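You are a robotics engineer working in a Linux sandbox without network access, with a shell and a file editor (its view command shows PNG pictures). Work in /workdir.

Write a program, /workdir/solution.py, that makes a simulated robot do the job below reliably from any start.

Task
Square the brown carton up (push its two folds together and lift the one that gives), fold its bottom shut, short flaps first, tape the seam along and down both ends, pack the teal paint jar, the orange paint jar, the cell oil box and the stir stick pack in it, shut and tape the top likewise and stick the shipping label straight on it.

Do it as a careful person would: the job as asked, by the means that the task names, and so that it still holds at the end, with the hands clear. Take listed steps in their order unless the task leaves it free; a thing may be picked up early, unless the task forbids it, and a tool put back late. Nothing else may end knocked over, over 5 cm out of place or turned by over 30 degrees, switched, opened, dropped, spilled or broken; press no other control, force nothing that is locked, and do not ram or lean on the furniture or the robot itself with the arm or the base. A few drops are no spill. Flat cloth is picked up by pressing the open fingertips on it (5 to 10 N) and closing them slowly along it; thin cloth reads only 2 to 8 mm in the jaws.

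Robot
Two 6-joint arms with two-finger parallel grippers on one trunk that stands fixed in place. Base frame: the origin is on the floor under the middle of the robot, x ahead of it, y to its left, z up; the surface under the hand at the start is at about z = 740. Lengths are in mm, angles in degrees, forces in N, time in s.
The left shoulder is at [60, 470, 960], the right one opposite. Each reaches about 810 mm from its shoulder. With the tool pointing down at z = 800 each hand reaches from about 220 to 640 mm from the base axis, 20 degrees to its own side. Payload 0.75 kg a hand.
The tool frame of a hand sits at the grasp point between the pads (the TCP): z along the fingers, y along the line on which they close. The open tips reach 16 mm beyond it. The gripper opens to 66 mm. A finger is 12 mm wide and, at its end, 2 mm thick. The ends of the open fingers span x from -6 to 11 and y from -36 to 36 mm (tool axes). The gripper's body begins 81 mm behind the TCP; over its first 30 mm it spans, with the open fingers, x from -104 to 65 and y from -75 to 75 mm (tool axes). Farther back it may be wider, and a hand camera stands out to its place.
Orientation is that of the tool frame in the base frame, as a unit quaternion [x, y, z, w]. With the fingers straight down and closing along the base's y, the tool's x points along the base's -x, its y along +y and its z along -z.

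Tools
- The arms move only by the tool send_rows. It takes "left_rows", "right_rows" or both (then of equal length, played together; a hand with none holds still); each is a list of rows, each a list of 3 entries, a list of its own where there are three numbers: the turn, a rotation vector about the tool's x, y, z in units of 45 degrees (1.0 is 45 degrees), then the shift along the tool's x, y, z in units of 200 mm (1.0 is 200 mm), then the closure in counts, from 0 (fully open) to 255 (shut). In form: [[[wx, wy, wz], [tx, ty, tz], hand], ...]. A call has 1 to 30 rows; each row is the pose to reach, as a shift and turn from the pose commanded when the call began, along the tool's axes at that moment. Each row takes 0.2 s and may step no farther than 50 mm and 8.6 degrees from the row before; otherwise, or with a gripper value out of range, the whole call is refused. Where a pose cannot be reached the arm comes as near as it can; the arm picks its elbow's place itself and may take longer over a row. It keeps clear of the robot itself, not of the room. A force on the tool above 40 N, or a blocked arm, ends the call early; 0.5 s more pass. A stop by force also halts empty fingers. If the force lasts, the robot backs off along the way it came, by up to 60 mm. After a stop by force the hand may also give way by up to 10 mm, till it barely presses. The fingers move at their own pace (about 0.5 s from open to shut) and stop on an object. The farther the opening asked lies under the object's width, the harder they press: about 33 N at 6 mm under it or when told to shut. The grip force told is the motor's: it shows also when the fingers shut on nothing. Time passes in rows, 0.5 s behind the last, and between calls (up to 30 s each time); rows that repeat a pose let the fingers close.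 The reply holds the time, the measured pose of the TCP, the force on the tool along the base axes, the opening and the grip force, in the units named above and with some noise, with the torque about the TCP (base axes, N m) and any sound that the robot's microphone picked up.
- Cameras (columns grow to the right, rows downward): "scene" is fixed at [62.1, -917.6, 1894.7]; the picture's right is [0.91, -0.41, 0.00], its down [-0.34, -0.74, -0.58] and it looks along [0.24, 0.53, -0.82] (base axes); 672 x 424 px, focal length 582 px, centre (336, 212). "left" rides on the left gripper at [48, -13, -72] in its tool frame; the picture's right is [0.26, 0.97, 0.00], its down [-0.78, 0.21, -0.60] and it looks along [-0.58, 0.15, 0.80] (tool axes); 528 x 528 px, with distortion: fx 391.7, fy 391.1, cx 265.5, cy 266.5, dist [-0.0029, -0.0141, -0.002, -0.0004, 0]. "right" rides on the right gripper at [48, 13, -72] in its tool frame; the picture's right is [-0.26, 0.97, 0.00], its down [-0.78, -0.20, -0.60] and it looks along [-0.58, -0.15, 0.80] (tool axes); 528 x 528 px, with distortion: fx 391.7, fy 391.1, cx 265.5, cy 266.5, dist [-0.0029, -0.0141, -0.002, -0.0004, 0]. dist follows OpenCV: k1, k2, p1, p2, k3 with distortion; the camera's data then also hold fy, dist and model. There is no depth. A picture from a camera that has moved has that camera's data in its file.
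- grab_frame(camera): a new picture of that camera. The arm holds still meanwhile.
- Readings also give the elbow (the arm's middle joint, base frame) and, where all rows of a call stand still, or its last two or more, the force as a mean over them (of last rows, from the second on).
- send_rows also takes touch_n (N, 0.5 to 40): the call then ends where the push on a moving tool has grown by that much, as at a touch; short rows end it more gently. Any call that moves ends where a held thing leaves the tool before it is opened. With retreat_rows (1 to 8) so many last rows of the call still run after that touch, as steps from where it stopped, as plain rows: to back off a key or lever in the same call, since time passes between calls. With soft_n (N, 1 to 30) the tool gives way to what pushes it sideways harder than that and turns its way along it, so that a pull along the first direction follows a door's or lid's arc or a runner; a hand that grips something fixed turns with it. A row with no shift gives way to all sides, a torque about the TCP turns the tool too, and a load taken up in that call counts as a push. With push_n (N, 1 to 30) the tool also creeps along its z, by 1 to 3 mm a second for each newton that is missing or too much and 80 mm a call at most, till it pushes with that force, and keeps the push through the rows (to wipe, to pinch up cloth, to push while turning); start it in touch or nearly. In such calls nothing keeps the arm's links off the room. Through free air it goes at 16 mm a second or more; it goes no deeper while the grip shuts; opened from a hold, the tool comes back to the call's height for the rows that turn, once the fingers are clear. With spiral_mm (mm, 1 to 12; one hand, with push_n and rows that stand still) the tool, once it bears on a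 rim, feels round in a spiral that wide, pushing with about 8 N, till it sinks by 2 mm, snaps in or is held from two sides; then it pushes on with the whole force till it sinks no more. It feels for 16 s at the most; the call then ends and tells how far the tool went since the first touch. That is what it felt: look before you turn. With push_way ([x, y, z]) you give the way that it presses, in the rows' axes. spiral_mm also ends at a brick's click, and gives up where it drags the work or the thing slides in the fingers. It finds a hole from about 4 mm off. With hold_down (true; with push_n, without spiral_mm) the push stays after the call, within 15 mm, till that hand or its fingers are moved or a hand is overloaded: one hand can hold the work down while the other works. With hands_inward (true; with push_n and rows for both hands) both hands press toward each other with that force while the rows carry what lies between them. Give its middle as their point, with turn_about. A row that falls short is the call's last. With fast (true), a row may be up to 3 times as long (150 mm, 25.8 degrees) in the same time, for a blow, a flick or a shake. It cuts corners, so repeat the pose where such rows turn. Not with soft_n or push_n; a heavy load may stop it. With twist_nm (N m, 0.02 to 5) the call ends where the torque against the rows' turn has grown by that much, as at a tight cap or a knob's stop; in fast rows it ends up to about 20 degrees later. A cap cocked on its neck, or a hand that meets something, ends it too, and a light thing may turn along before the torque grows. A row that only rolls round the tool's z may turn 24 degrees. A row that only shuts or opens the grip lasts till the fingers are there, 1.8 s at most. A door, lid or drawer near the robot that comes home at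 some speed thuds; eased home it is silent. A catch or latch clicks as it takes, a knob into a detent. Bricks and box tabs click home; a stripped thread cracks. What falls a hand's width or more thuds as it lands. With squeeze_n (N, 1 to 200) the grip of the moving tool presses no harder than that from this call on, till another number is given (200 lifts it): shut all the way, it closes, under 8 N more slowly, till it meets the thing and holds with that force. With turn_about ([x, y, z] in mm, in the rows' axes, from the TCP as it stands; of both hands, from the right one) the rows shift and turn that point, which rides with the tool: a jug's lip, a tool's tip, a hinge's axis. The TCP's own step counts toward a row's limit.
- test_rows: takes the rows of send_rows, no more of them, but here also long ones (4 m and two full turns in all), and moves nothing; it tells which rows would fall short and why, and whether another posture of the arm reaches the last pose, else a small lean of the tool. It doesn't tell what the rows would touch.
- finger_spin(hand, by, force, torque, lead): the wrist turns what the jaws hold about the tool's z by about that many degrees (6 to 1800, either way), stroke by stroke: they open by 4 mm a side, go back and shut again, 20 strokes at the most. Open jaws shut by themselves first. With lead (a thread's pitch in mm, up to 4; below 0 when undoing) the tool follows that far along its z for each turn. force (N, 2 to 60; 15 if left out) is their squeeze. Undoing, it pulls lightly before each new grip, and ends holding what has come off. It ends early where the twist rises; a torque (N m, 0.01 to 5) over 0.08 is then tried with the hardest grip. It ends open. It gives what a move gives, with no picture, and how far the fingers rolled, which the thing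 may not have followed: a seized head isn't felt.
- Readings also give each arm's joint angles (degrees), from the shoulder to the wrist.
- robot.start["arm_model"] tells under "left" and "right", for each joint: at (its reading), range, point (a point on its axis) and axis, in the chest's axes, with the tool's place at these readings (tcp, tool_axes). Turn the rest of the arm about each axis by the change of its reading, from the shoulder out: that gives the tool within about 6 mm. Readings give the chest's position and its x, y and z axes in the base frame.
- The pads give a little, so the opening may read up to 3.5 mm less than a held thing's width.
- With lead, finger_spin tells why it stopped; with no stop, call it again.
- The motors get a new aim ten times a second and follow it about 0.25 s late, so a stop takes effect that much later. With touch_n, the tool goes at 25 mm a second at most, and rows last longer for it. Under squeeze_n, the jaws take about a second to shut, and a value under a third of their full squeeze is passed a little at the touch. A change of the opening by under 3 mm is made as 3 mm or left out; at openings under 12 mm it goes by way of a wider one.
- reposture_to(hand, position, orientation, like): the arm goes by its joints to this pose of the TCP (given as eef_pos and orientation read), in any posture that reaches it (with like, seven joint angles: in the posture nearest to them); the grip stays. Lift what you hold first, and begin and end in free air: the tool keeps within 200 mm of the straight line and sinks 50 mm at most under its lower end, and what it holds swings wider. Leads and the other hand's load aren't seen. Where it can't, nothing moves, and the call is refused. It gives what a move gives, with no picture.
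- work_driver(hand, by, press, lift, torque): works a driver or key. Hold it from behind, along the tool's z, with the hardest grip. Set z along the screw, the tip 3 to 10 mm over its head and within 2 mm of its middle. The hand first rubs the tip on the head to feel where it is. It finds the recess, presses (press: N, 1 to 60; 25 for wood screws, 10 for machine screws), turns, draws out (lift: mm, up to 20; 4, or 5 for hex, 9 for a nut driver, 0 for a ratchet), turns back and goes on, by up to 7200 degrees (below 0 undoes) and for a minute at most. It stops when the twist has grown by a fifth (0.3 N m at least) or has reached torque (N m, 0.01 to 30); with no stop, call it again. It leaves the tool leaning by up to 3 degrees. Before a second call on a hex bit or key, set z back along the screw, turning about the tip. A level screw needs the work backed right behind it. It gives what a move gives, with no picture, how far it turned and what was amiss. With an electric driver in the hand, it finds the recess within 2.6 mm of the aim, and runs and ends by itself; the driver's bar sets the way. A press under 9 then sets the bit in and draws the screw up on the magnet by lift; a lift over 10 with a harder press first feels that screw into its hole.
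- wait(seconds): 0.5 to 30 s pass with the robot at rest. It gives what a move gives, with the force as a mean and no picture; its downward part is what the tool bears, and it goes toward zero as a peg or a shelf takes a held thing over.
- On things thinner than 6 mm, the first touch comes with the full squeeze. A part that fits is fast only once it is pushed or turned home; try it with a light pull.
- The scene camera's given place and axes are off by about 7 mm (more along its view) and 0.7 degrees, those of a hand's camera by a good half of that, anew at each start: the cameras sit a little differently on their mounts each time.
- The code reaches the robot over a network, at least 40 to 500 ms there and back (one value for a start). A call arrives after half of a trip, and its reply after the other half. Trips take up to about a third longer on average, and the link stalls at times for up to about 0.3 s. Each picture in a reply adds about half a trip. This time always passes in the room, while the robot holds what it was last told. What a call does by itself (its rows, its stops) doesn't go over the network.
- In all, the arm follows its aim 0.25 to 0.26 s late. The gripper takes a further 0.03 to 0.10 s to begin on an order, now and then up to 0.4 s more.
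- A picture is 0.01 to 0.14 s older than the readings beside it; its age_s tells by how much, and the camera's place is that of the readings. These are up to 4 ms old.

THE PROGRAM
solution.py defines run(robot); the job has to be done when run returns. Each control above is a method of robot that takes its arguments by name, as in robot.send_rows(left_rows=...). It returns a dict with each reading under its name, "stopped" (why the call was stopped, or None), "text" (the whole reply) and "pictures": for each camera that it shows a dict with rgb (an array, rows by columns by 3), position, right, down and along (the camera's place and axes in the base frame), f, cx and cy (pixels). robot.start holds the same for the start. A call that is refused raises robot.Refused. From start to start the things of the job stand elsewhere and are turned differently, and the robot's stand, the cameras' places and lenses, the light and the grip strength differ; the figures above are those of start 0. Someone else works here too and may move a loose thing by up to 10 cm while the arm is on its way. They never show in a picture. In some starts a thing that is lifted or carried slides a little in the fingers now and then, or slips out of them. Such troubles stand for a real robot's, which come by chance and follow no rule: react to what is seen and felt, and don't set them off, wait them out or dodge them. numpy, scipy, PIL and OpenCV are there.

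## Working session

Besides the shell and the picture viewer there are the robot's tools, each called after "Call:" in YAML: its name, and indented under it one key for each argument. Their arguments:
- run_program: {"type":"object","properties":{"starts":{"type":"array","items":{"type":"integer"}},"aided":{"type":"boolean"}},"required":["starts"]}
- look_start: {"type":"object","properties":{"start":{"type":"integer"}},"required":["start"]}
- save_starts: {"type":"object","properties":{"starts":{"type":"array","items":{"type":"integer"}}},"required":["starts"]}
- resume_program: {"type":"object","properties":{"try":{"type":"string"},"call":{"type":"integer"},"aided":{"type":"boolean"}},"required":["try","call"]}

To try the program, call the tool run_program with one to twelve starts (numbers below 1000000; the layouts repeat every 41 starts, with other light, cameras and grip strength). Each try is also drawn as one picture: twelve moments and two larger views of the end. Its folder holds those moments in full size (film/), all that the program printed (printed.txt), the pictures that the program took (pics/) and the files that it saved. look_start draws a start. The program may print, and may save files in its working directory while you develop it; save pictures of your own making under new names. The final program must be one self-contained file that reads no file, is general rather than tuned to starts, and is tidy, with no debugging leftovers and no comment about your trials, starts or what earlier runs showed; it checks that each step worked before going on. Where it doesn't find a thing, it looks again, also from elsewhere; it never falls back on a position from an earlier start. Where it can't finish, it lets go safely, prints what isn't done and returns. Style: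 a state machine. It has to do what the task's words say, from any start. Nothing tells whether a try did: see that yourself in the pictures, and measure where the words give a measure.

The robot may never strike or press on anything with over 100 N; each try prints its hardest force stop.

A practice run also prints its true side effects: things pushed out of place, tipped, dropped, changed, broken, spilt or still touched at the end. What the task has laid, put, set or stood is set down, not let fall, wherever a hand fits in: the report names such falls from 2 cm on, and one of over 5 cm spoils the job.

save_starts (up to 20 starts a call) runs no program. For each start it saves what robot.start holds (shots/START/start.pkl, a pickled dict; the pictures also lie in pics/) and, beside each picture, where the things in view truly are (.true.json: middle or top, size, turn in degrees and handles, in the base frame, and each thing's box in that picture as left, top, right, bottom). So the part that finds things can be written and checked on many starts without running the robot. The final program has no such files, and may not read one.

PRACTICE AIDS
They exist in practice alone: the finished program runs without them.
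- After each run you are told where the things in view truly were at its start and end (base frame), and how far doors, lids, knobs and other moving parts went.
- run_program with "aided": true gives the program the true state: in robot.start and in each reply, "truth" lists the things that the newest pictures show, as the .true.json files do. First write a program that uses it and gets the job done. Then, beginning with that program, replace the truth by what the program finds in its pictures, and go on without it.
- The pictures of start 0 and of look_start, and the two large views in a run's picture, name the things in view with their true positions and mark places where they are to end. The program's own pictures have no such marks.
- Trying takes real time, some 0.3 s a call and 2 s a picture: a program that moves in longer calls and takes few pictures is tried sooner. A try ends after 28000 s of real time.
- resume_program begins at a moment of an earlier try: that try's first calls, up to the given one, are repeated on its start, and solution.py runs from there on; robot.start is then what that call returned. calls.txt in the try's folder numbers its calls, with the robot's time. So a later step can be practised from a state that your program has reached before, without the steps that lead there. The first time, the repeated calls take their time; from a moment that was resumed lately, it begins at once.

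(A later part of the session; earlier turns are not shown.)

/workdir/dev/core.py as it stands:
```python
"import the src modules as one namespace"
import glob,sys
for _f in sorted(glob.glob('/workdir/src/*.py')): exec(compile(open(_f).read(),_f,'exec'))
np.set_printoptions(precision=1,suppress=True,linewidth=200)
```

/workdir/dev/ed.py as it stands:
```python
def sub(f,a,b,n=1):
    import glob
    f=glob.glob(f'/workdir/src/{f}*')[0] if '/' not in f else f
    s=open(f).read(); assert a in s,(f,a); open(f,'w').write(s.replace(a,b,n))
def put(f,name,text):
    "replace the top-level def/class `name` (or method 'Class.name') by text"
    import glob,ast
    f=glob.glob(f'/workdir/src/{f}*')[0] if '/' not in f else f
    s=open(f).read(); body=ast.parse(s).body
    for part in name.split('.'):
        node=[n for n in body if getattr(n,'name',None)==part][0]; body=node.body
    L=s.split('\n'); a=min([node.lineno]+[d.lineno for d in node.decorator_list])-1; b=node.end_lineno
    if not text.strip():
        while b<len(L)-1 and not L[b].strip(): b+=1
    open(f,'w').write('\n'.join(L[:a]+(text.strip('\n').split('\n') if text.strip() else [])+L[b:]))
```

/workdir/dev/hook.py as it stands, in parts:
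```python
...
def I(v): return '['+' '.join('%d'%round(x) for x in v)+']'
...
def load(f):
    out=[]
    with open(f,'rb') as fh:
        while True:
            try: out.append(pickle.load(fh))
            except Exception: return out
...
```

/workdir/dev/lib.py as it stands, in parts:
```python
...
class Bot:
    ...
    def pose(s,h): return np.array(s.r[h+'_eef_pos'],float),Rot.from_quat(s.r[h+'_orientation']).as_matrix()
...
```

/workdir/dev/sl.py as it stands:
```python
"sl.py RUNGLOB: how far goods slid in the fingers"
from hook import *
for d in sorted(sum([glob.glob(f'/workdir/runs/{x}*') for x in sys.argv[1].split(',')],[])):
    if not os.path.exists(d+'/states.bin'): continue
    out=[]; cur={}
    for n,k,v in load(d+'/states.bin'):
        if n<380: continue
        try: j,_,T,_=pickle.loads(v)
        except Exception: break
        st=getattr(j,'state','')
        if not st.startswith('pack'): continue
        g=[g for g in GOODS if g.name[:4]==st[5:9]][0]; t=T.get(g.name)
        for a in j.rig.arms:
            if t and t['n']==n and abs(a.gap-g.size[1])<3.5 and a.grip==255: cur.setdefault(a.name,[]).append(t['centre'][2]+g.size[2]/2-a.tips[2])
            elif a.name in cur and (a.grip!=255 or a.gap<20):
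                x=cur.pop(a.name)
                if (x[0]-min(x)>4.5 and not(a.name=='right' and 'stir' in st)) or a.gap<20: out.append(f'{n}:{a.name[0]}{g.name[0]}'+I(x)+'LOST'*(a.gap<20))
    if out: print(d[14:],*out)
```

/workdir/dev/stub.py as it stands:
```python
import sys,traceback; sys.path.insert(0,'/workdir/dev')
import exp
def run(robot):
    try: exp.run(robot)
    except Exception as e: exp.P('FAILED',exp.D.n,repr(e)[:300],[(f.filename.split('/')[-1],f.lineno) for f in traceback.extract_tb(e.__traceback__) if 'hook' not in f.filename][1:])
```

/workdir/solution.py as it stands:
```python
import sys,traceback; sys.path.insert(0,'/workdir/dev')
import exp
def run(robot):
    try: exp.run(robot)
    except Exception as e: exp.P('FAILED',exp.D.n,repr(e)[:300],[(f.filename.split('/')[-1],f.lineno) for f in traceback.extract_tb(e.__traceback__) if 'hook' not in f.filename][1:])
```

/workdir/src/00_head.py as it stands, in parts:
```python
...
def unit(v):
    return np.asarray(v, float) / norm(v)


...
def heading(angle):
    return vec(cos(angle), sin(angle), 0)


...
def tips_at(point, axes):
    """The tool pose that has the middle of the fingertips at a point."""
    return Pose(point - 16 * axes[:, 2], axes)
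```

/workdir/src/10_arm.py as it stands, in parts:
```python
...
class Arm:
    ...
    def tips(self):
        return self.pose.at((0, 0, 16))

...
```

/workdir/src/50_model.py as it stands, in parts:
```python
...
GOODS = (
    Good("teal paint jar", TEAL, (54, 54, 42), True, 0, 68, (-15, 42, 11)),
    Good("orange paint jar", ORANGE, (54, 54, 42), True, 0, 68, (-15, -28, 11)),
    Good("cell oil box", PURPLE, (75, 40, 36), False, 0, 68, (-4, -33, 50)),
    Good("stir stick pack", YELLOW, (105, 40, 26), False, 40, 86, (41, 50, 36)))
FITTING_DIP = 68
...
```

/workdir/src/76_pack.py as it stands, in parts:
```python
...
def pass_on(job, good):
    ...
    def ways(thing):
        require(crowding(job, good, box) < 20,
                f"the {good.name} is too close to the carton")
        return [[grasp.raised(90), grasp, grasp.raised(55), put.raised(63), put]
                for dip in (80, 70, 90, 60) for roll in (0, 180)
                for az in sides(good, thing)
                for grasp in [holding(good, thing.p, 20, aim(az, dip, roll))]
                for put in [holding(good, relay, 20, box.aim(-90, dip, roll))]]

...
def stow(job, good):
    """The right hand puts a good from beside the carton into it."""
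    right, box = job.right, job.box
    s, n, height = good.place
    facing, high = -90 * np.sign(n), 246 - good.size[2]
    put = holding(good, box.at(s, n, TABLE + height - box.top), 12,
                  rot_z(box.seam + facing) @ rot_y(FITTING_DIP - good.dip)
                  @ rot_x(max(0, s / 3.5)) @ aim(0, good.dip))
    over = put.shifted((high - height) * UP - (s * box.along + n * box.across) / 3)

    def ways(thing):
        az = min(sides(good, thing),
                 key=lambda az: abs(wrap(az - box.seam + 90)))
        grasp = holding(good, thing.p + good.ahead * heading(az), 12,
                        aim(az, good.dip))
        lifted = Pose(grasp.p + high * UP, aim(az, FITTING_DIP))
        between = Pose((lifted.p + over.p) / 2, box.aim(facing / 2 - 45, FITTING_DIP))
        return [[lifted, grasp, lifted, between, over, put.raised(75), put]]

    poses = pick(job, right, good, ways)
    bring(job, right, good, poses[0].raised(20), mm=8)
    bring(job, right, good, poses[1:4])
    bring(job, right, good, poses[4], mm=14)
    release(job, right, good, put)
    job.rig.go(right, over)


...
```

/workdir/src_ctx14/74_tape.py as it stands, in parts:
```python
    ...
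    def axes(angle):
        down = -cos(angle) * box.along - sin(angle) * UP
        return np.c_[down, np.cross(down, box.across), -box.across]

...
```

```bash
cd /workdir/dev && sed -i "s/if not st.startswith('pack')/if not st.startswith('pack ')/" sl.py && python3 sl.py '11[0-9]_,12[0-9]_'; grep -B4 -A2 'STOPPED 532' ../runs/129_start110/log.txt | cut -c1-100;  grep -B4 -A2 'STOPPED 311' ../runs/129_start111/log.txt | cut -c1-100; grep -B3 -A2 'STOPPED 475' ../runs/119_start83/log.txt | cut -c1-100; grep -E '^(499|526|575)' ../runs/129_start96/calls.txt | cut -c1-600
```

```text
111_start46 509:ls[21 20 14 14 15 14 14]
114_start46 429:rc[8 8]LOST
119_start83 477:lc[22]LOST
122_start109 546:ls[22 22 22 17 17 17 17 17]
123_start110 575:ro[11 11 11]LOST
123_start92 523:ro[10 10 10 5 4 4 4 4]
129_start110 534:lc[21 21 21]LOST
129_start96 501:ro[12 12 12]LOST 528:lo[20 20]LOST 577:ro[12 12 13]LOST
#528 l [399 281 764] e[-2 0 0] F[3 -2 3] g58 W89
#529 l [402 282 763] e[1 1 -1] F[-2 2 3] g39 W89
#530 l [401 282 763] e[1 1 -1] F[-3 2 1] g39 W89
#531 l [402 282 819] e[0 1 0] F[1 0 -8] g39 W89
    STOPPED 532 stopped in row 8 (left hand): the held thing left the tool; the commanded pose is no
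#534 l [394 152 820] e[0 0 0] F[2 -2 -2] g0 W89 B:92,-,-,-
! TROUBLE 534 pack cell oil: stopped in row 8 (left hand): the held thing left the tool; the command
#307 r [444 -522 762] e[2 -2 2] F[-2 1 4] g66 W89 B:94,-,49,53 T:-,0,1,-
#308 r [441 -520 759] e[-1 1 -1] F[1 1 3] g31 W89 B:94,-,49,53 T:-,0,1,-
#309 r [441 -520 759] e[-1 1 -1] F[2 -1 3] g22 W89 B:94,-,49,53 T:-,0,1,-
#310 r [441 -520 759] e[-1 1 -1] F[1 0 3] g22 W89 B:94,-,49,53 T:-,0,1,-
    STOPPED 311 stopped in row 8 (right hand): the held thing left the tool; the commanded pose is n
#313 r [447 -519 816] e[0 1 0] F[2 0 -1] g0 W89 B:94,-,49,53 T:-,0,1,-
! TROUBLE 313 tape bottom: stopped in row 8 (right hand): the held thing left the tool; the commande
#472 l [317 96 777] e[0 0 -1] F[0 -1 3] g58 W88 B:90,-,90,90 T:0,0,-,1
#473 l [317 96 763] e[0 0 -1] F[0 -1 4] g58 W88 B:90,-,90,90 T:0,0,-,1
#474 l [316 97 762] e[-1 1 -2] F[5 -7 -1] g39 W88 B:90,-,90,90 T:0,0,-,1
    STOPPED 475 stopped in row 6 (left hand): the held thing left the tool; the commanded pose is no
#477 l [317 95 812] e[-1 -1 0] F[0 -1 -2] g0 W88 B:90,-,-,- T:0,0,0,1
! TROUBLE 477 pack cell oil: stopped in row 6 (left hand): the held thing left the tool; the command
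499 875.6 s send_rows
526 911.9 s send_rows
575 988.8 s send_rows
```

```bash
cd /workdir/dev && python3 - <<'E'
from ed import *
sub('76','''    facing, high = -90 * np.sign(n), 246 - good.size[2]
''','''    facing, high = -90 * np.sign(n), 246 - good.size[2]
''')
put('76','holding','''
def holding(good, foot, axes):
    """The pose with the fingertips well below the top of a good."""
    depth = min(20, good.size[2] - 10)
    middle = foot + (good.size[2] - depth / 2) * UP
    return tips_at(middle - depth / 2 * axes[:, 2] / axes[2, 2], axes)
''')
sub('76','thing.p, 20, aim','thing.p, aim'); sub('76','relay, 20, box','relay, box')
sub('76','box.top), 12,','box.top),'); sub('76','''heading(az), 12,
                        aim(az, good.dip))''','heading(az), aim(az, good.dip))')
sub('50','(-15, 42, 11)','(-15, 42, 18)'); sub('50','(-15, -28, 11)','(-15, -28, 18)'); sub('50','(41, 50, 36)','(41, 50, 37)')
E
cat > lb.py <<'E'
"lb.py RUNGLOB: label relative to the hand that holds it"
from hook import *
for d in sorted(sum([glob.glob(f'/workdir/runs/{x}*') for x in sys.argv[1].split(',')],[])):
    rows=[]; arm=None; left=0
    for n,k,v in load(d+'/states.bin'):
        if n<700: continue
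        j,_,T,_=pickle.loads(v)
        if j.state!='stick label': continue
        if j.taken: arm=list(j.taken)[0].name; left=4
        if left:
            left-=1; a=getattr(j,arm); t=T['shipping label']; u=unit(a.pose.R[:,2]*(1,1,0)); A=np.c_[u,np.cross(UP,u),UP]
            rows.append(f"{n} z{a.tips[2]-740:.0f} g{a.gap:.0f} "+(I((vec(*t['centre'])+vec(*j.dshift,0)-a.tips)@A)+'t%d'%t['tilt'] if t['n']==n else '-'))
    print(d[-3:],arm,*rows,sep=' | ')
E
python3 lb.py 129; sed -n '/^== stick label/,/TROUBLE 869/p' ../runs/129_start105/log.txt | grep -E 'loc|con|==|TROUB' | cut -c1-100
```

```text
100 | left | 850 z97 g0 [38 18 -6]t15 | 851 z186 g0 [31 17 -22]t34 | 852 z191 g0 [30 15 -24]t35 | 853 z189 g0 [31 16 -24]t34 | 856 z112 g0 [38 17 0]t3 | 857 z115 g9 [36 17 -4]t3 | 858 z175 g10 [89 27 -70]t1
101 | left | 925 z99 g0 [27 34 -6]t18 | 926 z189 g0 [20 33 -20]t31 | 927 z191 g0 [19 28 -24]t34 | 928 z190 g0 [20 28 -25]t35 | 931 z113 g0 [26 33 1]t7 | 932 z116 g9 [25 33 -4]t8 | 933 z174 g10 [63 47 -69]t1
103 | left | 817 z97 g0 [39 15 -6]t15 | 818 z186 g0 [31 15 -23]t35 | 819 z190 g0 [32 13 -22]t35 | 820 z190 g0 [31 13 -22]t35 | 823 z114 g0 [39 16 -2]t2 | 824 z116 g9 [37 16 -5]t3 | 825 z175 g10 [91 24 -69]t2
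105 | left | 846 z99 g0 [35 26 -7]t17 | 847 z186 g0 [29 26 -21]t33 | 848 z190 g0 [28 23 -24]t34 | 849 z190 g0 [28 23 -25]t34 | 852 z114 g0 [35 26 -1]t5 | 853 z115 g8 [34 26 -3]t7 | 854 z175 g10 [24 25 -29]t35
108 | left | 848 z99 g0 [30 32 -6]t18 | 849 z188 g0 [23 31 -19]t31 | 850 z190 g0 [24 28 -24]t34 | 851 z190 g0 [24 28 -24]t34 | 854 z113 g0 [31 33 1]t8 | 855 z116 g10 [29 33 -4]t6 | 856 z176 g10 [72 48 -71]t0
110 | left | 886 z98 g0 [38 14 -6]t16 | 887 z186 g0 [31 13 -23]t35 | 888 z192 g0 [31 10 -24]t35 | 889 z191 g0 [31 11 -24]t34 | 892 z112 g0 [38 13 -1]t2 | 893 z115 g9 [38 13 -4]t2 | 894 z174 g10 [83 24 -69]t1
111 | left | 882 z99 g0 [39 16 -7]t16 | 883 z188 g0 [32 16 -24]t34 | 884 z190 g0 [32 14 -24]t35 | 887 z114 g0 [39 17 -2]t3 | 888 z115 g10 [38 16 -4]t3 | 889 z174 g10 [91 26 -68]t3
t91 | left | 935 z97 g0 [27 34 -4]t17 | 936 z188 g0 [22 32 -19]t31 | 937 z191 g0 [22 30 -24]t35 | 938 z191 g0 [22 30 -23]t34 | 941 z113 g0 [29 35 1]t8 | 942 z115 g9 [27 34 -3]t6 | 943 z174 g10 [66 52 -68]t3
t96 | None
t98 | left | 855 z98 g0 [38 16 -7]t16 | 856 z187 g0 [31 16 -23]t34 | 857 z191 g0 [30 13 -25]t35 | 858 z189 g0 [30 14 -25]t35 | 861 z113 g0 [38 16 -1]t3 | 862 z116 g9 [36 17 -5]t4 | 863 z173 g10 [90 27 -68]t3
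== stick label @799
  loc #805 carton q74 [345 -112 141 -1 87 87]  W89 T:94,95,90,90
  loc #818 carton q79 [353 -165 141 -1 88 88]  W89 T:94,95,90,90
  loc #822 label q87 [549 5 0] d[0 0 0] 
  con #826 label q22
! TROUBLE 826 stick label: the label seems to have moved ['78:83', '78:55', '65:113']
== stick label @831
  loc #836 carton q81 [353 -165 140 -1 88 88]  W89 T:94,95,90,90
  loc #840 label q83 [548 4 0] d[0 0 0] 
  con #843 label q21 [548 4 0] d[0 0 0] 
  con #851 carton q55 [352 -162 141 -2 88 88]  
== press label @854
  loc #858 carton q80 [353 -164 140 -1 84 88]  W89 B:-,-,90,- T:94,95,90,90
  loc #869 label  q0,27,0,0,0,0,25,0
! TROUBLE 869 press label: the label on the carton is not to be seen ['78:101', '78:94', '65:95', '0
```

```bash
cd /workdir && wc -l src/*.py && cat src/78_label.py src/90_main.py
```

```text
   143 src/00_head.py
   191 src/10_arm.py
   181 src/20_rig.py
    73 src/25_route.py
   246 src/30_calib.py
   215 src/40_vision.py
   115 src/50_model.py
   169 src/65_job.py
   176 src/68_room.py
   179 src/70_erect.py
   190 src/72_flaps.py
   171 src/74_tape.py
   196 src/76_pack.py
   111 src/78_label.py
    76 src/90_main.py
  2432 total


# ---------------------------------------------------------------- the label

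LABEL_LINE = 32         # beside the seam, on the far flap
PINCH = 48              # from the label's middle to where it is pinched

# Which hand takes the label, how far its fingers point off the label's length,
# how it is rolled, and the y at which the carton is out of its way.
Pinch = namedtuple("Pinch", "arm off roll y")


def peeling(job, pinch):
    """The way to the end that stands out from the feeder, and up with it."""
    label = frame(job.seen[LABEL.name], LABEL_HEIGHT)
    bite = label.then(Pose(vec(-PINCH, 0, 1),
                           aim(pinch.off, 22 + pinch.off / 10, pinch.roll)))
    return [bite.backed(8).shifted(label.R @ (-back, 0, up)) for back, up in (
        (35, 60), (30, 0), (0, 0), (10, 25), (30, 115))]


def laying(box, pinch):
    """The way that lets the label's free end touch the carton first and then
    lays the rest down taut."""
    arm, off, roll, _ = pinch
    return [Pose(box.at(arm.side * (slack - PINCH), LABEL_LINE, h),
                 rot_z(azimuth(arm.side * box.along)) @ rot_y(20)
                 @ rot_x(-lean * off) @ aim(off, 0, roll)).backed(8)
            for slack, h, lean in ((15, 85, 0), (15, 50, 0), (8, 35, .05),
                                   (3, 21, .13), (0, 8, .2))]


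def best_pinch(job):
    def merit(pinch):
        box = Box(job.spot[0], pinch.y, SEAM, ON_BOTTOM)
        poses = peeling(job, pinch) + laying(box, pinch)
        return min(ease(pinch.arm, poses), 8,
                   box.block.clearance(poses[1].at(BODY_POINTS)) / 4)

    return max((Pinch(arm, off, roll, y)
                for arm, y in ((job.left, -160), (job.left, -220), (job.right, -310))
                for off in (-20, -10, -30, -40) for roll in (-90, 90)), key=merit)


def take_label(job, pinch):
    rig, arm = job.rig, pinch.arm
    job.find_again(LABEL, arm, distance=300)
    poses = peeling(job, pinch)
    require(job.box.block.clearance(poses[1].at(BODY_POINTS)) > 5,
            "the carton is in the way of the label")
    arm.grip = closure(24)
    job.enter(arm, poses + laying(job.box, pinch))
    above = arm.goal
    rig.reach(arm, poses[1], mm=15)
    job.confirm(LABEL, None, within=8)
    rig.go(arm, poses[2], mm=8, relax=False)
    job.grasp(arm, above)
    rig.go(arm, poses[3], mm=5)
    rig.go(arm, poses[4], mm=10)
    rig.reach(arm, laying(job.box, pinch)[0], mm=20)
    require(fit(LABEL, job.seen[LABEL.name], [rig.look()], 8, 99).quality < .6,
            "the label has stayed on its feeder")


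def lay_label(job, pinch):
    rig, arm = job.rig, pinch.arm
    try:
        job.confirm_box()
    except Trouble:
        job.find_box(None)
        rig.reach(arm, laying(job.box, pinch)[0], mm=20)
    del job.taken[arm]
    rig.go(arm, laying(job.box, pinch)[1:], mm=5, relax=False)
    rig.grip(arm, closure(10))
    clear = arm.target.shifted(-26 * arm.side * job.box.along + 3 * UP)
    rig.go(arm, [clear, clear.backed(30).raised(50)], mm=8)


def stick_label(job):
    pinch = best_pinch(job)
    place_box(job, Box(job.spot[0], pinch.y, SEAM, ON_BOTTOM), 25, 10)
    job.park(job.left if pinch.arm is job.right else job.right)
    take_label(job, pinch)
    lay_label(job, pinch)


def press_label(job):
    """Press the label on from end to end, and see that it is straight."""
    rig, right = job.rig, job.right

    def find_label():
        job.find_box(right)
        box = job.box
        label = frame(job.locate(STUCK, (*box.at(0, LABEL_LINE, 0)[:2], box.seam),
                                 right, distance=300), box.top - TABLE)
        require(box.block.clearance(label.p - 20 * UP) < -15,
                "the label is not on the carton")
        return label

    job.park(job.left)
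    label = find_label()
    right.grip = closure(40)
    for pose in job.enter(right, *[
            [label.then(tips_at(vec(s, 0, 14), aim(0, 88, roll)))
             for s in range(-48, 49, 16)] for roll in (0, 180)]):
        rig.go(right, pose, mm=12)
        rig.go(right, pose.raised(-14), mm=5, push={right: -10 * UP})
        rig.go(right, pose, mm=8)
    rig.go(right, right.target.raised(50))
    require(abs(wrap(azimuth(find_label().R[:, 0]) - job.box.seam)) < 8,
            "the label is not straight")


# ---------------------------------------------------------------- the states

def let_go(job):
    """Put back what the hands hold and take them clear of the work."""
    rig = job.rig
    job.taken = {arm: taken for arm, taken in job.taken.items()
                 if arm.gap > taken.gap / 2 - 2}
    for arm in rig.arms:
        if arm not in job.taken:
            arm.carry()
            with suppress(Trouble):
                rig.grip(arm, closure(arm.gap + 12), relax=True, squeeze_n=200)
    for arm in (job.right, job.left):
        steep = arm.target.R[2, 2] < -.8
        with suppress(Trouble):
            if arm.tips[2] < TABLE + 270 and not steep:
                rig.go(arm, arm.target.backed(45), mm=15)
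        with suppress(Trouble):
            while headroom(arm, arm.goal, job.heaps) < 10:
                rig.go(arm, arm.target.raised(50), mm=15)
        with suppress(Trouble):
            if arm in job.taken:
                job.put_back(arm)
            job.park(arm)


# What a state does, the next state, and the state to go on from after trouble.
State = namedtuple("State", "action then retry", defaults=[None])
STATES = {
    "calibrate": State(lambda job: calibrate(job.rig), "survey"),
    "survey": State(survey, "clear space"),
    "clear space": State(clear_space, "bring carton"),
    "bring carton": State(bring_flat, "square up"),
    "square up": State(open_carton, "stand up", "bring carton"),
    "stand up": State(stand_carton, "fold bottom short flaps"),
    "fold bottom short flaps": State(fold_shorts, "fold bottom long flaps"),
    "fold bottom long flaps": State(fold_longs, "tape bottom"),
    "tape bottom": State(tape, "turn over"),
    "turn over": State(turn_over, "pack teal jar"),
    "pack teal jar": State(partial(pack, good=GOODS[0]), "pack orange jar"),
    "pack orange jar": State(partial(pack, good=GOODS[1]), "pack cell oil"),
    "pack cell oil": State(partial(pack, good=GOODS[2]), "pack stir sticks"),
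    "pack stir sticks": State(partial(pack, good=GOODS[3]), "fold top short flaps"),
    "fold top short flaps": State(fold_shorts, "fold top long flaps"),
    "fold top long flaps": State(fold_longs, "tape top"),
    "tape top": State(tape, "stick label"),
    "stick label": State(stick_label, "press label"),
    "press label": State(press_label, "restore board"),
    "restore board": State(restore_board, None)}
ATTEMPTS = 4


def step(job, name, troubles):
    """Work one state. Returns the next one, or None at the end."""
    state = STATES[name]
    try:
        state.action(job)
        return state.then
    except Trouble as trouble:
        print(f"{name}: {trouble}")
    troubles[name] += 1
    if troubles[name] < ATTEMPTS:
        let_go(job)
        return state.retry or name
    print("not done:", ", ".join(list(STATES)[list(STATES).index(name):]))
    return None


def run(robot):
    job, troubles = Job(robot), Counter()
    name = "calibrate"
    while name:
        name = step(job, name, troubles)
    let_go(job)
```

```bash
cd /workdir && cat dev/build.sh dev/exp.py dev/lb.py && ls runs | tail -15
```

```text
#!/bin/bash
# build.sh final|dev
cd /workdir
if [ "$1" = final ]; then python3 - <<'P'
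import glob
open('/workdir/solution.py','w').write('\n\n\n'.join(open(f).read().strip('\n') for f in sorted(glob.glob('/workdir/src/*.py')))+'\n')
P
python3 -m pyflakes solution.py 2>/dev/null; python3 -c "import solution"; wc solution.py; else cp dev/stub.py solution.py; fi
from hook import *
FIRST=None; LAST=None
def run(robot):
    j=begin(robot); D.top=True; D.tries=3
    steps(j,FIRST or getattr(j,'state','calibrate'),LAST)
"lb.py RUNGLOB: label relative to the hand that holds it"
from hook import *
for d in sorted(sum([glob.glob(f'/workdir/runs/{x}*') for x in sys.argv[1].split(',')],[])):
    rows=[]; arm=None; left=0
    for n,k,v in load(d+'/states.bin'):
        if n<700: continue
        j,_,T,_=pickle.loads(v)
        if j.state!='stick label': continue
        if j.taken: arm=list(j.taken)[0].name; left=4
        if left:
            left-=1; a=getattr(j,arm); t=T['shipping label']; u=unit(a.pose.R[:,2]*(1,1,0)); A=np.c_[u,np.cross(UP,u),UP]
            rows.append(f"{n} z{a.tips[2]-740:.0f} g{a.gap:.0f} "+(I((vec(*t['centre'])+vec(*j.dshift,0)-a.tips)@A)+'t%d'%t['tilt'] if t['n']==n else '-'))
    print(d[-3:],arm,*rows,sep=' | ')
124_start93
125_start110
126_start93
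127_start110
128_start93
129_start100
129_start101
129_start103
129_start105
129_start108
129_start110
129_start111
129_start91
129_start96
129_start98
```

```bash
cd /workdir && cat src/00_head.py src/10_arm.py src/20_rig.py src/25_route.py
```

```text
"""Erect, fill, tape and label a carton with two soft arms.

Lengths are in mm, angles in degrees, forces in N, all in the base frame.
"""
from collections import Counter, namedtuple
from contextlib import suppress
from copy import copy
from functools import lru_cache, partial
from itertools import product

import cv2
import numpy as np
from scipy import sparse
from scipy.spatial.transform import Rotation

TABLE = 740.0


class Trouble(Exception):
    """A step did not work out."""


def require(ok, otherwise):
    if not ok:
        raise Trouble(otherwise)


# ---------------------------------------------------------------- geometry

def vec(*values):
    return np.array(values, float)


UP = vec(0, 0, 1)
MIDDLE = vec(400, -200, TABLE)      # of the work on the table
norm = np.linalg.norm


def unit(v):
    return np.asarray(v, float) / norm(v)


def sin(angle):
    return np.sin(np.radians(angle))


def cos(angle):
    return np.cos(np.radians(angle))


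def wrap(angle, period=360):
    return (angle + period / 2) % period - period / 2


def heading(angle):
    return vec(cos(angle), sin(angle), 0)


def azimuth(v):
    return np.degrees(np.arctan2(v[1], v[0]))


def rot_x(a):
    return np.array([[1, 0, 0], [0, cos(a), -sin(a)], [0, sin(a), cos(a)]])


def rot_y(a):
    return np.array([[cos(a), 0, sin(a)], [0, 1, 0], [-sin(a), 0, cos(a)]])


def rot_z(a):
    return np.array([[cos(a), -sin(a), 0], [sin(a), cos(a), 0], [0, 0, 1]])


def turn(rotation_vector):
    return Rotation.from_rotvec(rotation_vector, degrees=True).as_matrix()


def rotvec(matrix):
    return Rotation.from_matrix(matrix).as_rotvec(degrees=True)


def aim(az, dip, roll=0):
    """Tool axes for fingers that point toward az and dip below the level.

    At roll 0 the jaws close level and the camera hangs below the fingers.
    """
    return rot_z(az) @ rot_y(dip - 90) @ np.diag([-1., 1, -1]) @ rot_z(roll)


class Pose(namedtuple("Pose", "p R")):
    """A place p and axes R."""

    def at(self, local):
        return self.p + np.asarray(local, float) @ self.R.T

    def local(self, point):
        return (point - self.p) @ self.R

    def shifted(self, shift):
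        return Pose(self.p + shift, self.R)

    def raised(self, height):
        return self.shifted(UP * height)

    def backed(self, distance):
        return self.shifted(-distance * self.R[:, 2])

    def turned(self, rotation, pivot):
        return Pose(pivot + rotation @ (self.p - pivot), rotation @ self.R)

    def then(self, other):
        return Pose(self.at(other.p), self.R @ other.R)

    def inverse(self):
        return Pose(-self.p @ self.R, self.R.T)

    def apart(self, other):
        return norm(other.p - self.p), norm(rotvec(self.R.T @ other.R))

    def toward(self, other, share):
        return Pose(self.p + share * (other.p - self.p),
                    self.R @ turn(share * rotvec(self.R.T @ other.R)))


class Block(namedtuple("Block", "pose half")):
    """A cuboid, by its middle and its half sizes."""

    def clearance(self, points):
        return (np.abs(self.pose.local(points)) - self.half).max(-1).min()


def displacement(errors, pivot=MIDDLE):
    """A shift by the first three errors after a turn by the next three."""
    return Pose(np.zeros(3), np.eye(3)).turned(
        turn(errors[3:6]), pivot).shifted(errors[:3])


def tips_at(point, axes):
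    """The tool pose that has the middle of the fingertips at a point."""
    return Pose(point - 16 * axes[:, 2], axes)


# ---------------------------------------------------------------- the arms

OPEN, SHUT = 0, 255
JOINT_LOW = vec(-172, -100, 5, -172, -102, -172)
JOINT_HIGH = vec(172, 68, 175, 172, 123, 172)
COMPLIANCE = vec(.8, .127, .155, .88, .38, 2.9)     # degrees per N m of load
OWN_SAG = vec(0, .18, .08, .6, .4, .2)              # per N m of own weight
FRICTION = vec(.08, .33, .36, .17, .18, .2)         # degrees of dead band
GEAR_FRICTION = vec(0, .06, .02, 0, 0, 0)           # more per N m
UPPER_ARM, FOREARM, HAND, CRANK = 305.94, 300.0, 199.9, 11.31
TOOL_AXES = aim(0, 0)
PLATFORM = Block(Pose(np.zeros(3), np.eye(3)), vec(195, 999, 833))  # robot's stand


def closure(gap):
    """The gripper value for an opening in mm."""
    return int(np.clip(255 * (1 - gap / 66), OPEN, SHUT))


class Arm:
    """One arm. Its joint angles and poses are true ones: read plus offset."""

    def __init__(self, name):
        self.name = name
        self.side = 1 if name == "right" else -1
        self.shoulder = vec(60, -470 * self.side, 960)
        self.bias = np.zeros(6)         # lead learnt from the last errors
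        self.push = np.zeros(3)         # force that the hand is to exert
        self.lean = np.zeros(6)         # the way each joint last turned
        self.grip = OPEN
        self.sent = None                # the command that rows start from
        self.goal = None                # joint angles aimed at
        self.obstacles = [PLATFORM]
        self.correct(np.zeros(18))
        self.carry()

    def correct(self, errors):
        """Allow for six errors each of its stand, joints and camera mount."""
        self.errors, self.offset = errors, errors[6:12]
        self.stand = displacement(errors)

    def carry(self, weight=0.0, centre=(0, 0, 0), outline=()):
        """Note what is held; its centre and outline are in the tool's axes."""
        self.load, self.held = (weight, centre), list(outline)
        self.pusher = np.zeros(3)       # the point that exerts the push

    def read(self, reply):
        name = self.name
        raw = np.delete(reply[name + "_joint angles"], 2)
        self.told = self.stand.then(Pose(
            reply[name + "_eef_pos"],
            Rotation.from_quat(reply[name + "_orientation"]).as_matrix()))
        self.q = self.nearby(raw, self.told) + self.offset
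        self.pose = self.forward(self.q)
        self.force = vec(*reply[name + "_ft_force"])
        self.gap = reply[name + "_finger_gap"]

    def nearby(self, q, pose):
        """Joint angles next to q that put the tool at the pose."""
        here, jacobian = self.forward(q), self.jacobian(q)
        miss = np.r_[np.degrees(pose.p - here.p) / 1000,
                     rotvec(pose.R @ here.R.T)]
        return q + np.linalg.solve(
            jacobian.T @ jacobian + 1e-3 * np.eye(6), jacobian.T @ miss)

    def links(self, q):
        """The joints' axes, a point on each, and the tool's pose."""
        shoulder = self.stand.at(self.shoulder)
        waist = self.stand.R @ rot_z(self.side * q[0])
        elbow = shoulder + waist @ rot_y(q[1]) @ vec(60, 0, 300)
        forearm = waist @ rot_y(q[1] + q[2] - 90)
        wrist = elbow + FOREARM * forearm[:, 0]
        rolled = forearm @ rot_x(self.side * q[3])
        hand = rolled @ rot_y(q[4]) @ rot_x(self.side * q[5])
        axes = np.array([self.side * waist[:, 2], waist[:, 1], waist[:, 1],
                         self.side * forearm[:, 0], rolled[:, 1],
                         self.side * hand[:, 0]])
        points = np.array([shoulder] * 2 + [elbow] + [wrist] * 3)
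        return axes, points, Pose(wrist + HAND * hand[:, 0], hand @ TOOL_AXES)

    def forward(self, q):
        return self.links(q)[2]

    def jacobian(self, q, point=None):
        """Shift (m) of a point on the tool and its turn, per joint radian."""
        axes, points, tool = self.links(q)
        lever = ((tool.p if point is None else point) - points) / 1000
        return np.c_[np.cross(axes, lever), axes].T

    def postures(self, pose):
        """The joint angles, with the wrist either way, that reach a pose."""
        pose = self.stand.inverse().then(pose)
        wrist = pose.p - HAND * pose.R[:, 2] - self.shoulder
        c = (wrist @ wrist - UPPER_ARM ** 2 - FOREARM ** 2) / (
            2 * UPPER_ARM * FOREARM)
        if abs(c) > 1:
            return []
        bend = np.degrees(np.arccos(c))
        rise = (azimuth([norm(wrist[:2]), wrist[2]])
                + azimuth([UPPER_ARM + FOREARM * c, FOREARM * sin(bend)]))
        m = (rot_z(azimuth(wrist)) @ rot_y(bend - rise)).T @ pose.R \
            @ TOOL_AXES.T
        pitch = np.degrees(np.arccos(np.clip(m[0, 0], -1, 1)))
        found = [vec(self.side * azimuth(wrist), 90 - CRANK - rise,
                     bend + CRANK,
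                     self.side * azimuth([-s * m[2, 0], s * m[1, 0]]),
                     s * pitch,
                     self.side * azimuth([s * m[0, 2], s * m[0, 1]]))
                 for s in (1, -1)]
        return [q for q in found if self.margin(q) >= 0]

    def margin(self, q):
        """How far the nearest joint is from its limit."""
        raw = q - self.offset
        return min((raw - JOINT_LOW).min(), (JOINT_HIGH - raw).min())

    def follow(self, q, poses):
        """Joint angles along the poses, going on from q; None if it jumps."""
        path = []
        for pose in poses:
            options = self.postures(pose)
            if not options:
                return None
            best = min(options, key=lambda x: np.abs(x - q).sum())
            if np.abs(best - q).max() > (50 if abs(q[4]) > 8 else 100):
                return None
            path.append(best)
            q = best
        return path

    def command(self, q):
        """The pose to ask for so that the arm rests at q and pushes so."""
        axes, points, tool = self.links(q)
        elbow, wrist = points[2:4]

        def torque(weight, centre):
            return np.cross(centre - points, -weight * UP / 1000).dot(
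                axes.T).diagonal()

        upper = torque(7.8, (self.shoulder + 3 * elbow) / 4)
        lower = torque(7.2, .4 * elbow + .6 * wrist)
        own = (upper * (np.arange(6) < 2) + lower * (np.arange(6) < 3)
               + torque(7, tool.at((-8, 0, -113))))
        held = torque(self.load[0], tool.at(self.load[1]))
        friction = FRICTION + GEAR_FRICTION * np.abs(own + held)
        pushing = self.push @ self.jacobian(q, tool.at(self.pusher))[:3]
        return self.forward(
            q - self.offset + self.bias + friction * self.lean - OWN_SAG * own
            + COMPLIANCE * (pushing - held))

    def give_up(self):
        """Aim at where the arm is, with no lead."""
        self.bias, self.lean = np.zeros((2, 6))
        self.goal, self.push = self.q, np.zeros(3)
        self.sent = self.command(self.q)

    @property
    def target(self):
        return self.forward(self.goal)

    @property
    def tips(self):
        return self.pose.at((0, 0, 16))

    @property
    def lag(self):
        """How far the fingertips are from their aim."""
        return norm(self.tips - self.target.at((0, 0, 16)))


def spread(waypoints, mm, deg):
    """Poses in small steps along lists of waypoints that are run together."""
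    rows = []
    for i in range(max(map(len, waypoints)) - 1):
        legs = [(w[min(i, len(w) - 1)], w[min(i + 1, len(w) - 1)])
                for w in waypoints]
        length = max(np.max(np.divide(a.apart(b), (mm, deg))) for a, b in legs)
        steps = max(1, int(np.ceil(length - 1e-6)))
        rows += [[a.toward(b, k / steps) for a, b in legs]
                 for k in range(1, steps + 1)]
    return [list(path) for path in zip(*rows)]


def eased(start, path):
    """The joint path with shorter steps at both of its ends."""
    before = path[-2] if len(path) > 1 else start
    first = [start + .4 * (path[0] - start)] if len(path) > 1 else []
    last = [before + share * (path[-1] - before) for share in (.55, .85, 1)]
    return first + path[:-1] + last


# ---------------------------------------------------------------- moving

class Stopped(Trouble):
    """A move was ended early."""


class Rig:
    """Both arms, driven to true poses."""

    def __init__(self, robot):
        self.robot = robot
        self.left, self.right = self.arms = Arm("left"), Arm("right")
        self.scene_error = np.zeros(6)
        self.greys = {}
        self.heard = []
        self.take(robot.start)
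        for arm in self.arms:
            arm.sent, arm.goal = arm.told, arm.q
            arm.mount = arm.told.inverse().then(
                camera_pose(robot.start["pictures"][arm.name]))

    def take(self, reply):
        self.reply = reply
        self.heard.append(str(reply.get("heard") or ""))
        for arm in self.arms:
            arm.read(reply)
        return reply

    def call(self, control, **arguments):
        try:
            return self.take(getattr(self.robot, control)(**arguments))
        except self.robot.Refused as refusal:
            raise Stopped(refusal) from None

    def wait(self):
        self.call("wait", seconds=.5)

    def anchor(self, arm):
        """Command the present pose absolutely, so that rows start from it."""
        arm.give_up()
        place, axes = arm.stand.inverse().then(arm.sent)
        try:
            self.call("reposture_to", hand=arm.name, position=place.tolist(),
                      orientation=Rotation.from_matrix(axes).as_quat().tolist(),
                      like=np.insert(arm.goal - arm.offset, 2, 0).tolist())
        except Stopped:
            arm.sent = arm.told

    def play(self, paths, push=None, relax=False, **options):
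        """Run joint paths of equal length, {arm: [angles]}, together.

        push, {arm: force}, is built up on the way; relax lets former pushes
        and the learnt lead die away.
        """
        commands = []
        for arm, path in paths.items():
            poses, bias, before = [arm.sent], arm.bias, arm.push
            after = (push or {}).get(arm, before * (not relax))
            for k, q in enumerate(path, 1):
                share = k / len(path)
                arm.lean = np.clip(arm.lean + (q - arm.goal) / .1, -1, 1)
                arm.bias = bias * (1 - share * relax)
                arm.push = before + share * (after - before)
                arm.goal = q
                poses.append(arm.command(q))
            commands.append(poses)
        commands = spread(commands, 48, 8.3)
        for first in range(0, len(commands[0]), 30):
            rows = {}
            for arm, poses in zip(paths, commands):
                poses = poses[first:first + 30]
                steps = [arm.sent.inverse().then(pose) for pose in poses]
                rows[arm.name + "_rows"] = [
                    [(rotvec(s.R) / 45).tolist(), (s.p / 200).tolist(),
                     arm.grip] for s in steps]
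                arm.sent = poses[-1]
            reply = self.call("send_rows", **rows, **options)
            if reply["stopped"] or "out of reach" in reply["text"]:
                for arm in self.arms:
                    self.anchor(arm)
                raise Stopped(reply["stopped"] or "a pose was out of reach")

    def plan(self, left, right, mm, deg):
        """Joint paths along straight lines through the waypoints."""
        ways = {arm: [arm.target] + ([way] if isinstance(way, Pose) else way)
                for arm, way in zip(self.arms, (left, right)) if way}
        paths = {}
        for arm, poses in zip(ways, spread(list(ways.values()), mm, deg)):
            start = arm.follow(arm.q, [arm.target])
            arm.goal = start[0] if start else arm.goal
            paths[arm] = arm.follow(arm.goal, poses)
            if paths[arm] is None:
                raise Trouble(f"the {arm.name} arm cannot follow its path")
        joints = np.hstack([[arm.goal] + path for arm, path in paths.items()])
        joints = np.vstack([
            np.linspace(a, b, 2 + int(np.abs(b - a).max() / (1.5 * deg)))[1:]
            for a, b in zip(joints, joints[1:])])
        return dict(zip(paths, map(list, np.hsplit(joints, len(paths)))))

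    def move(self, left=None, right=None, mm=30, deg=7, relax=True, **options):
        """Go through a pose or a list of poses with either arm or both."""
        paths = self.plan(left, right, mm, deg)
        self.play({arm: eased(arm.goal, path) for arm, path in paths.items()},
                  relax=relax, **options)

    def go(self, arm, way, **options):
        self.move(**{arm.name: way}, **options)

    def learn(self, arm, gain, keep_push=False):
        """Add a share of the joints' errors to the lead. With keep_push, what
        would change the force of the push is left out."""
        error = arm.goal - arm.q
        if np.abs(error[[3, 5]]).max() > 12:
            wrong = arm.pose.inverse().then(arm.target)
            error = arm.nearby(arm.q, arm.pose.then(wrong)) - arm.q
        if keep_push and arm.push.any():
            load = arm.push @ arm.jacobian(arm.q, arm.pose.at(arm.pusher))[:3]
            give = COMPLIANCE * load
            error = error - give * (load @ error) / (load @ give)
        overshot = error * arm.lean < -.12
        arm.lean = np.where(np.abs(error) > .12, np.sign(error), arm.lean)
        arm.bias = arm.bias + gain * error * np.where(overshot, .5, 1)

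    def settle(self, *arms, within=1.8, tries=1, gain=.9):
        """Close in on the poses aimed at."""
        for _ in range(tries):
            off = [arm for arm in arms if arm.lag > within]
            if not off:
                return
            for arm in off:
                self.learn(arm, gain)
            self.play({arm: [arm.goal] * 2 for arm in off})

    def reach(self, arm, way, **options):
        self.go(arm, way, **options)
        self.settle(arm)

    def track(self, left=None, right=None, gain=.7, limit=26, mm=20, push=None):
        """Follow poses one by one against loads; False if they are too great."""
        ways = {arm: way for arm, way in zip(self.arms, (left, right)) if way}
        for i in range(max(map(len, ways.values()))):
            step = [way and way[min(i, len(way) - 1)] for way in (left, right)]
            self.play(self.plan(*step, mm, 6), push)
            if any(norm(arm.force) > limit or arm.lag > 25 for arm in ways):
                return False
            for arm in ways:
                self.learn(arm, gain)
        return True

    def grip(self, arm, value, **options):
        """Move the fingers, and wait until they are there or stand still."""
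        arm.grip = value
        for _ in range(3):
            before = arm.gap
            self.play({arm: [arm.goal] * 3}, **options)
            if abs(closure(arm.gap) - value) < 14 or abs(arm.gap - before) < 1.5:
                return

    def swing(self, left=None, right=None):
        """Go to postures by the joints."""
        goals = {arm: q for arm, q in zip(self.arms, (left, right))
                 if q is not None}
        steps = 1 + int(max(np.abs((q - arm.goal) / (4, 4, 4, 6, 6, 7)).max()
                            for arm, q in goals.items()))
        self.play({arm: eased(arm.goal, [
            arm.goal + (q - arm.goal) * k / steps for k in range(1, steps + 1)])
            for arm, q in goals.items()}, relax=True)
        for arm, q in goals.items():
            if arm.pose.apart(arm.target)[0] > 20:
                self.anchor(arm)
                self.play({arm: eased(arm.goal, [q])})

    def look(self, arm=None):
        """A picture from an arm's camera, or from the scene camera."""
        name = arm.name if arm else "scene"
        view = View(self.robot.grab_frame(camera=name)["pictures"][name], arm)
        view.correct(arm.errors if arm else self.scene_error)
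        view.grey = self.greys.get(arm)
        return view


# ---------------------------------------------------------------- routes

HAND_POINTS = np.array(
    [(x, y, z) for x, half, depths in (
        (-22, 75, (-81, -111)), (22, 75, (-81, -111)), (65, 28, (-81, -111)),
        (-104, 25, (-81, -130)), (-63, 25, (-81, -130)),
        (-32, 42, (-140, -220)), (32, 42, (-140, -220)), (0, 36, (16,)))
     for y in (-half, half) for z in depths], float)
BODY_POINTS = HAND_POINTS[HAND_POINTS[:, 2] < 0]


def headroom(arm, q, heaps):
    """How far the hand and what it holds stay above the platform, the things
    on the table, the leaflet behind them, and heaps (centre, radius)."""
    points = arm.forward(q).at(np.vstack([HAND_POINTS, *arm.held]))
    floor = np.maximum(TABLE + np.where(points[:, 0] < 215, 97, 80),
                       TABLE + 2 * (points[:, 0] - 610))
    for centre, radius in heaps:
        outside = np.maximum(0, norm((points - centre)[:, :2], axis=1) - radius)
        floor = np.maximum(floor, centre[2] - 3 * outside)
    return (points[:, 2] - floor).min()


def branches(arm, poses):
    """(margin, first posture) for the ways to run through the poses."""
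    dense = spread([[poses[0]] + list(poses)], 25, 6)[0]
    swept = np.vstack([pose.at(BODY_POINTS) for pose in dense])
    room = min(block.clearance(swept) for block in arm.obstacles)
    found = []
    for q in arm.postures(poses[0]):
        path = arm.follow(q, dense)
        if path and room > 0:
            found.append((min(min(arm.margin(x), abs(x[4]) + 3,
                                  x[2] - CRANK - 5, room) for x in path), q))
    return found


def ease(arm, *options):
    """The margin with which an arm can run through the best list of poses."""
    return max([margin for poses in options
                for margin, _ in branches(arm, poses)], default=-1)


def choose(arm, options, enough=15):
    """The list of poses, and its first posture, that suits the arm best."""
    rated = [(min(margin, enough) - .02 * np.abs(q - arm.goal).sum() - .3 * i,
              i, q) for i, poses in enumerate(options)
             for margin, q in branches(arm, poses)]
    if not rated:
        raise Trouble(f"out of the {arm.name} arm's reach")
    _, i, q = max(rated, key=lambda entry: entry[0])
    return options[i], q


def route(arm, goal, heaps):
    """Postures by which the arm swings to the goal and keeps its headroom."""
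    def lifted(q, by):
        return q + vec(0, -.55, -.3, 0, 0, 0) * by

    need = min(10, headroom(arm, arm.goal, heaps) - 8,
               headroom(arm, goal, heaps) - 8)
    middle = (arm.goal + goal) / 2
    ways = [[]] + [[lifted(middle, by)] for by in (10, 20, 35)] + [
        [lifted(arm.goal, by), lifted(goal, by)] for by in (10, 20, 35, 50)]
    for way in ways:
        stops = [arm.goal] + way + [goal]
        if all(headroom(arm, q, heaps) >= need and arm.margin(q) >= 0
               for a, b in zip(stops, stops[1:])
               for q in np.linspace(a, b, 12)):
            return stops[1:]
    raise Trouble(f"no free way for the {arm.name} arm")
```

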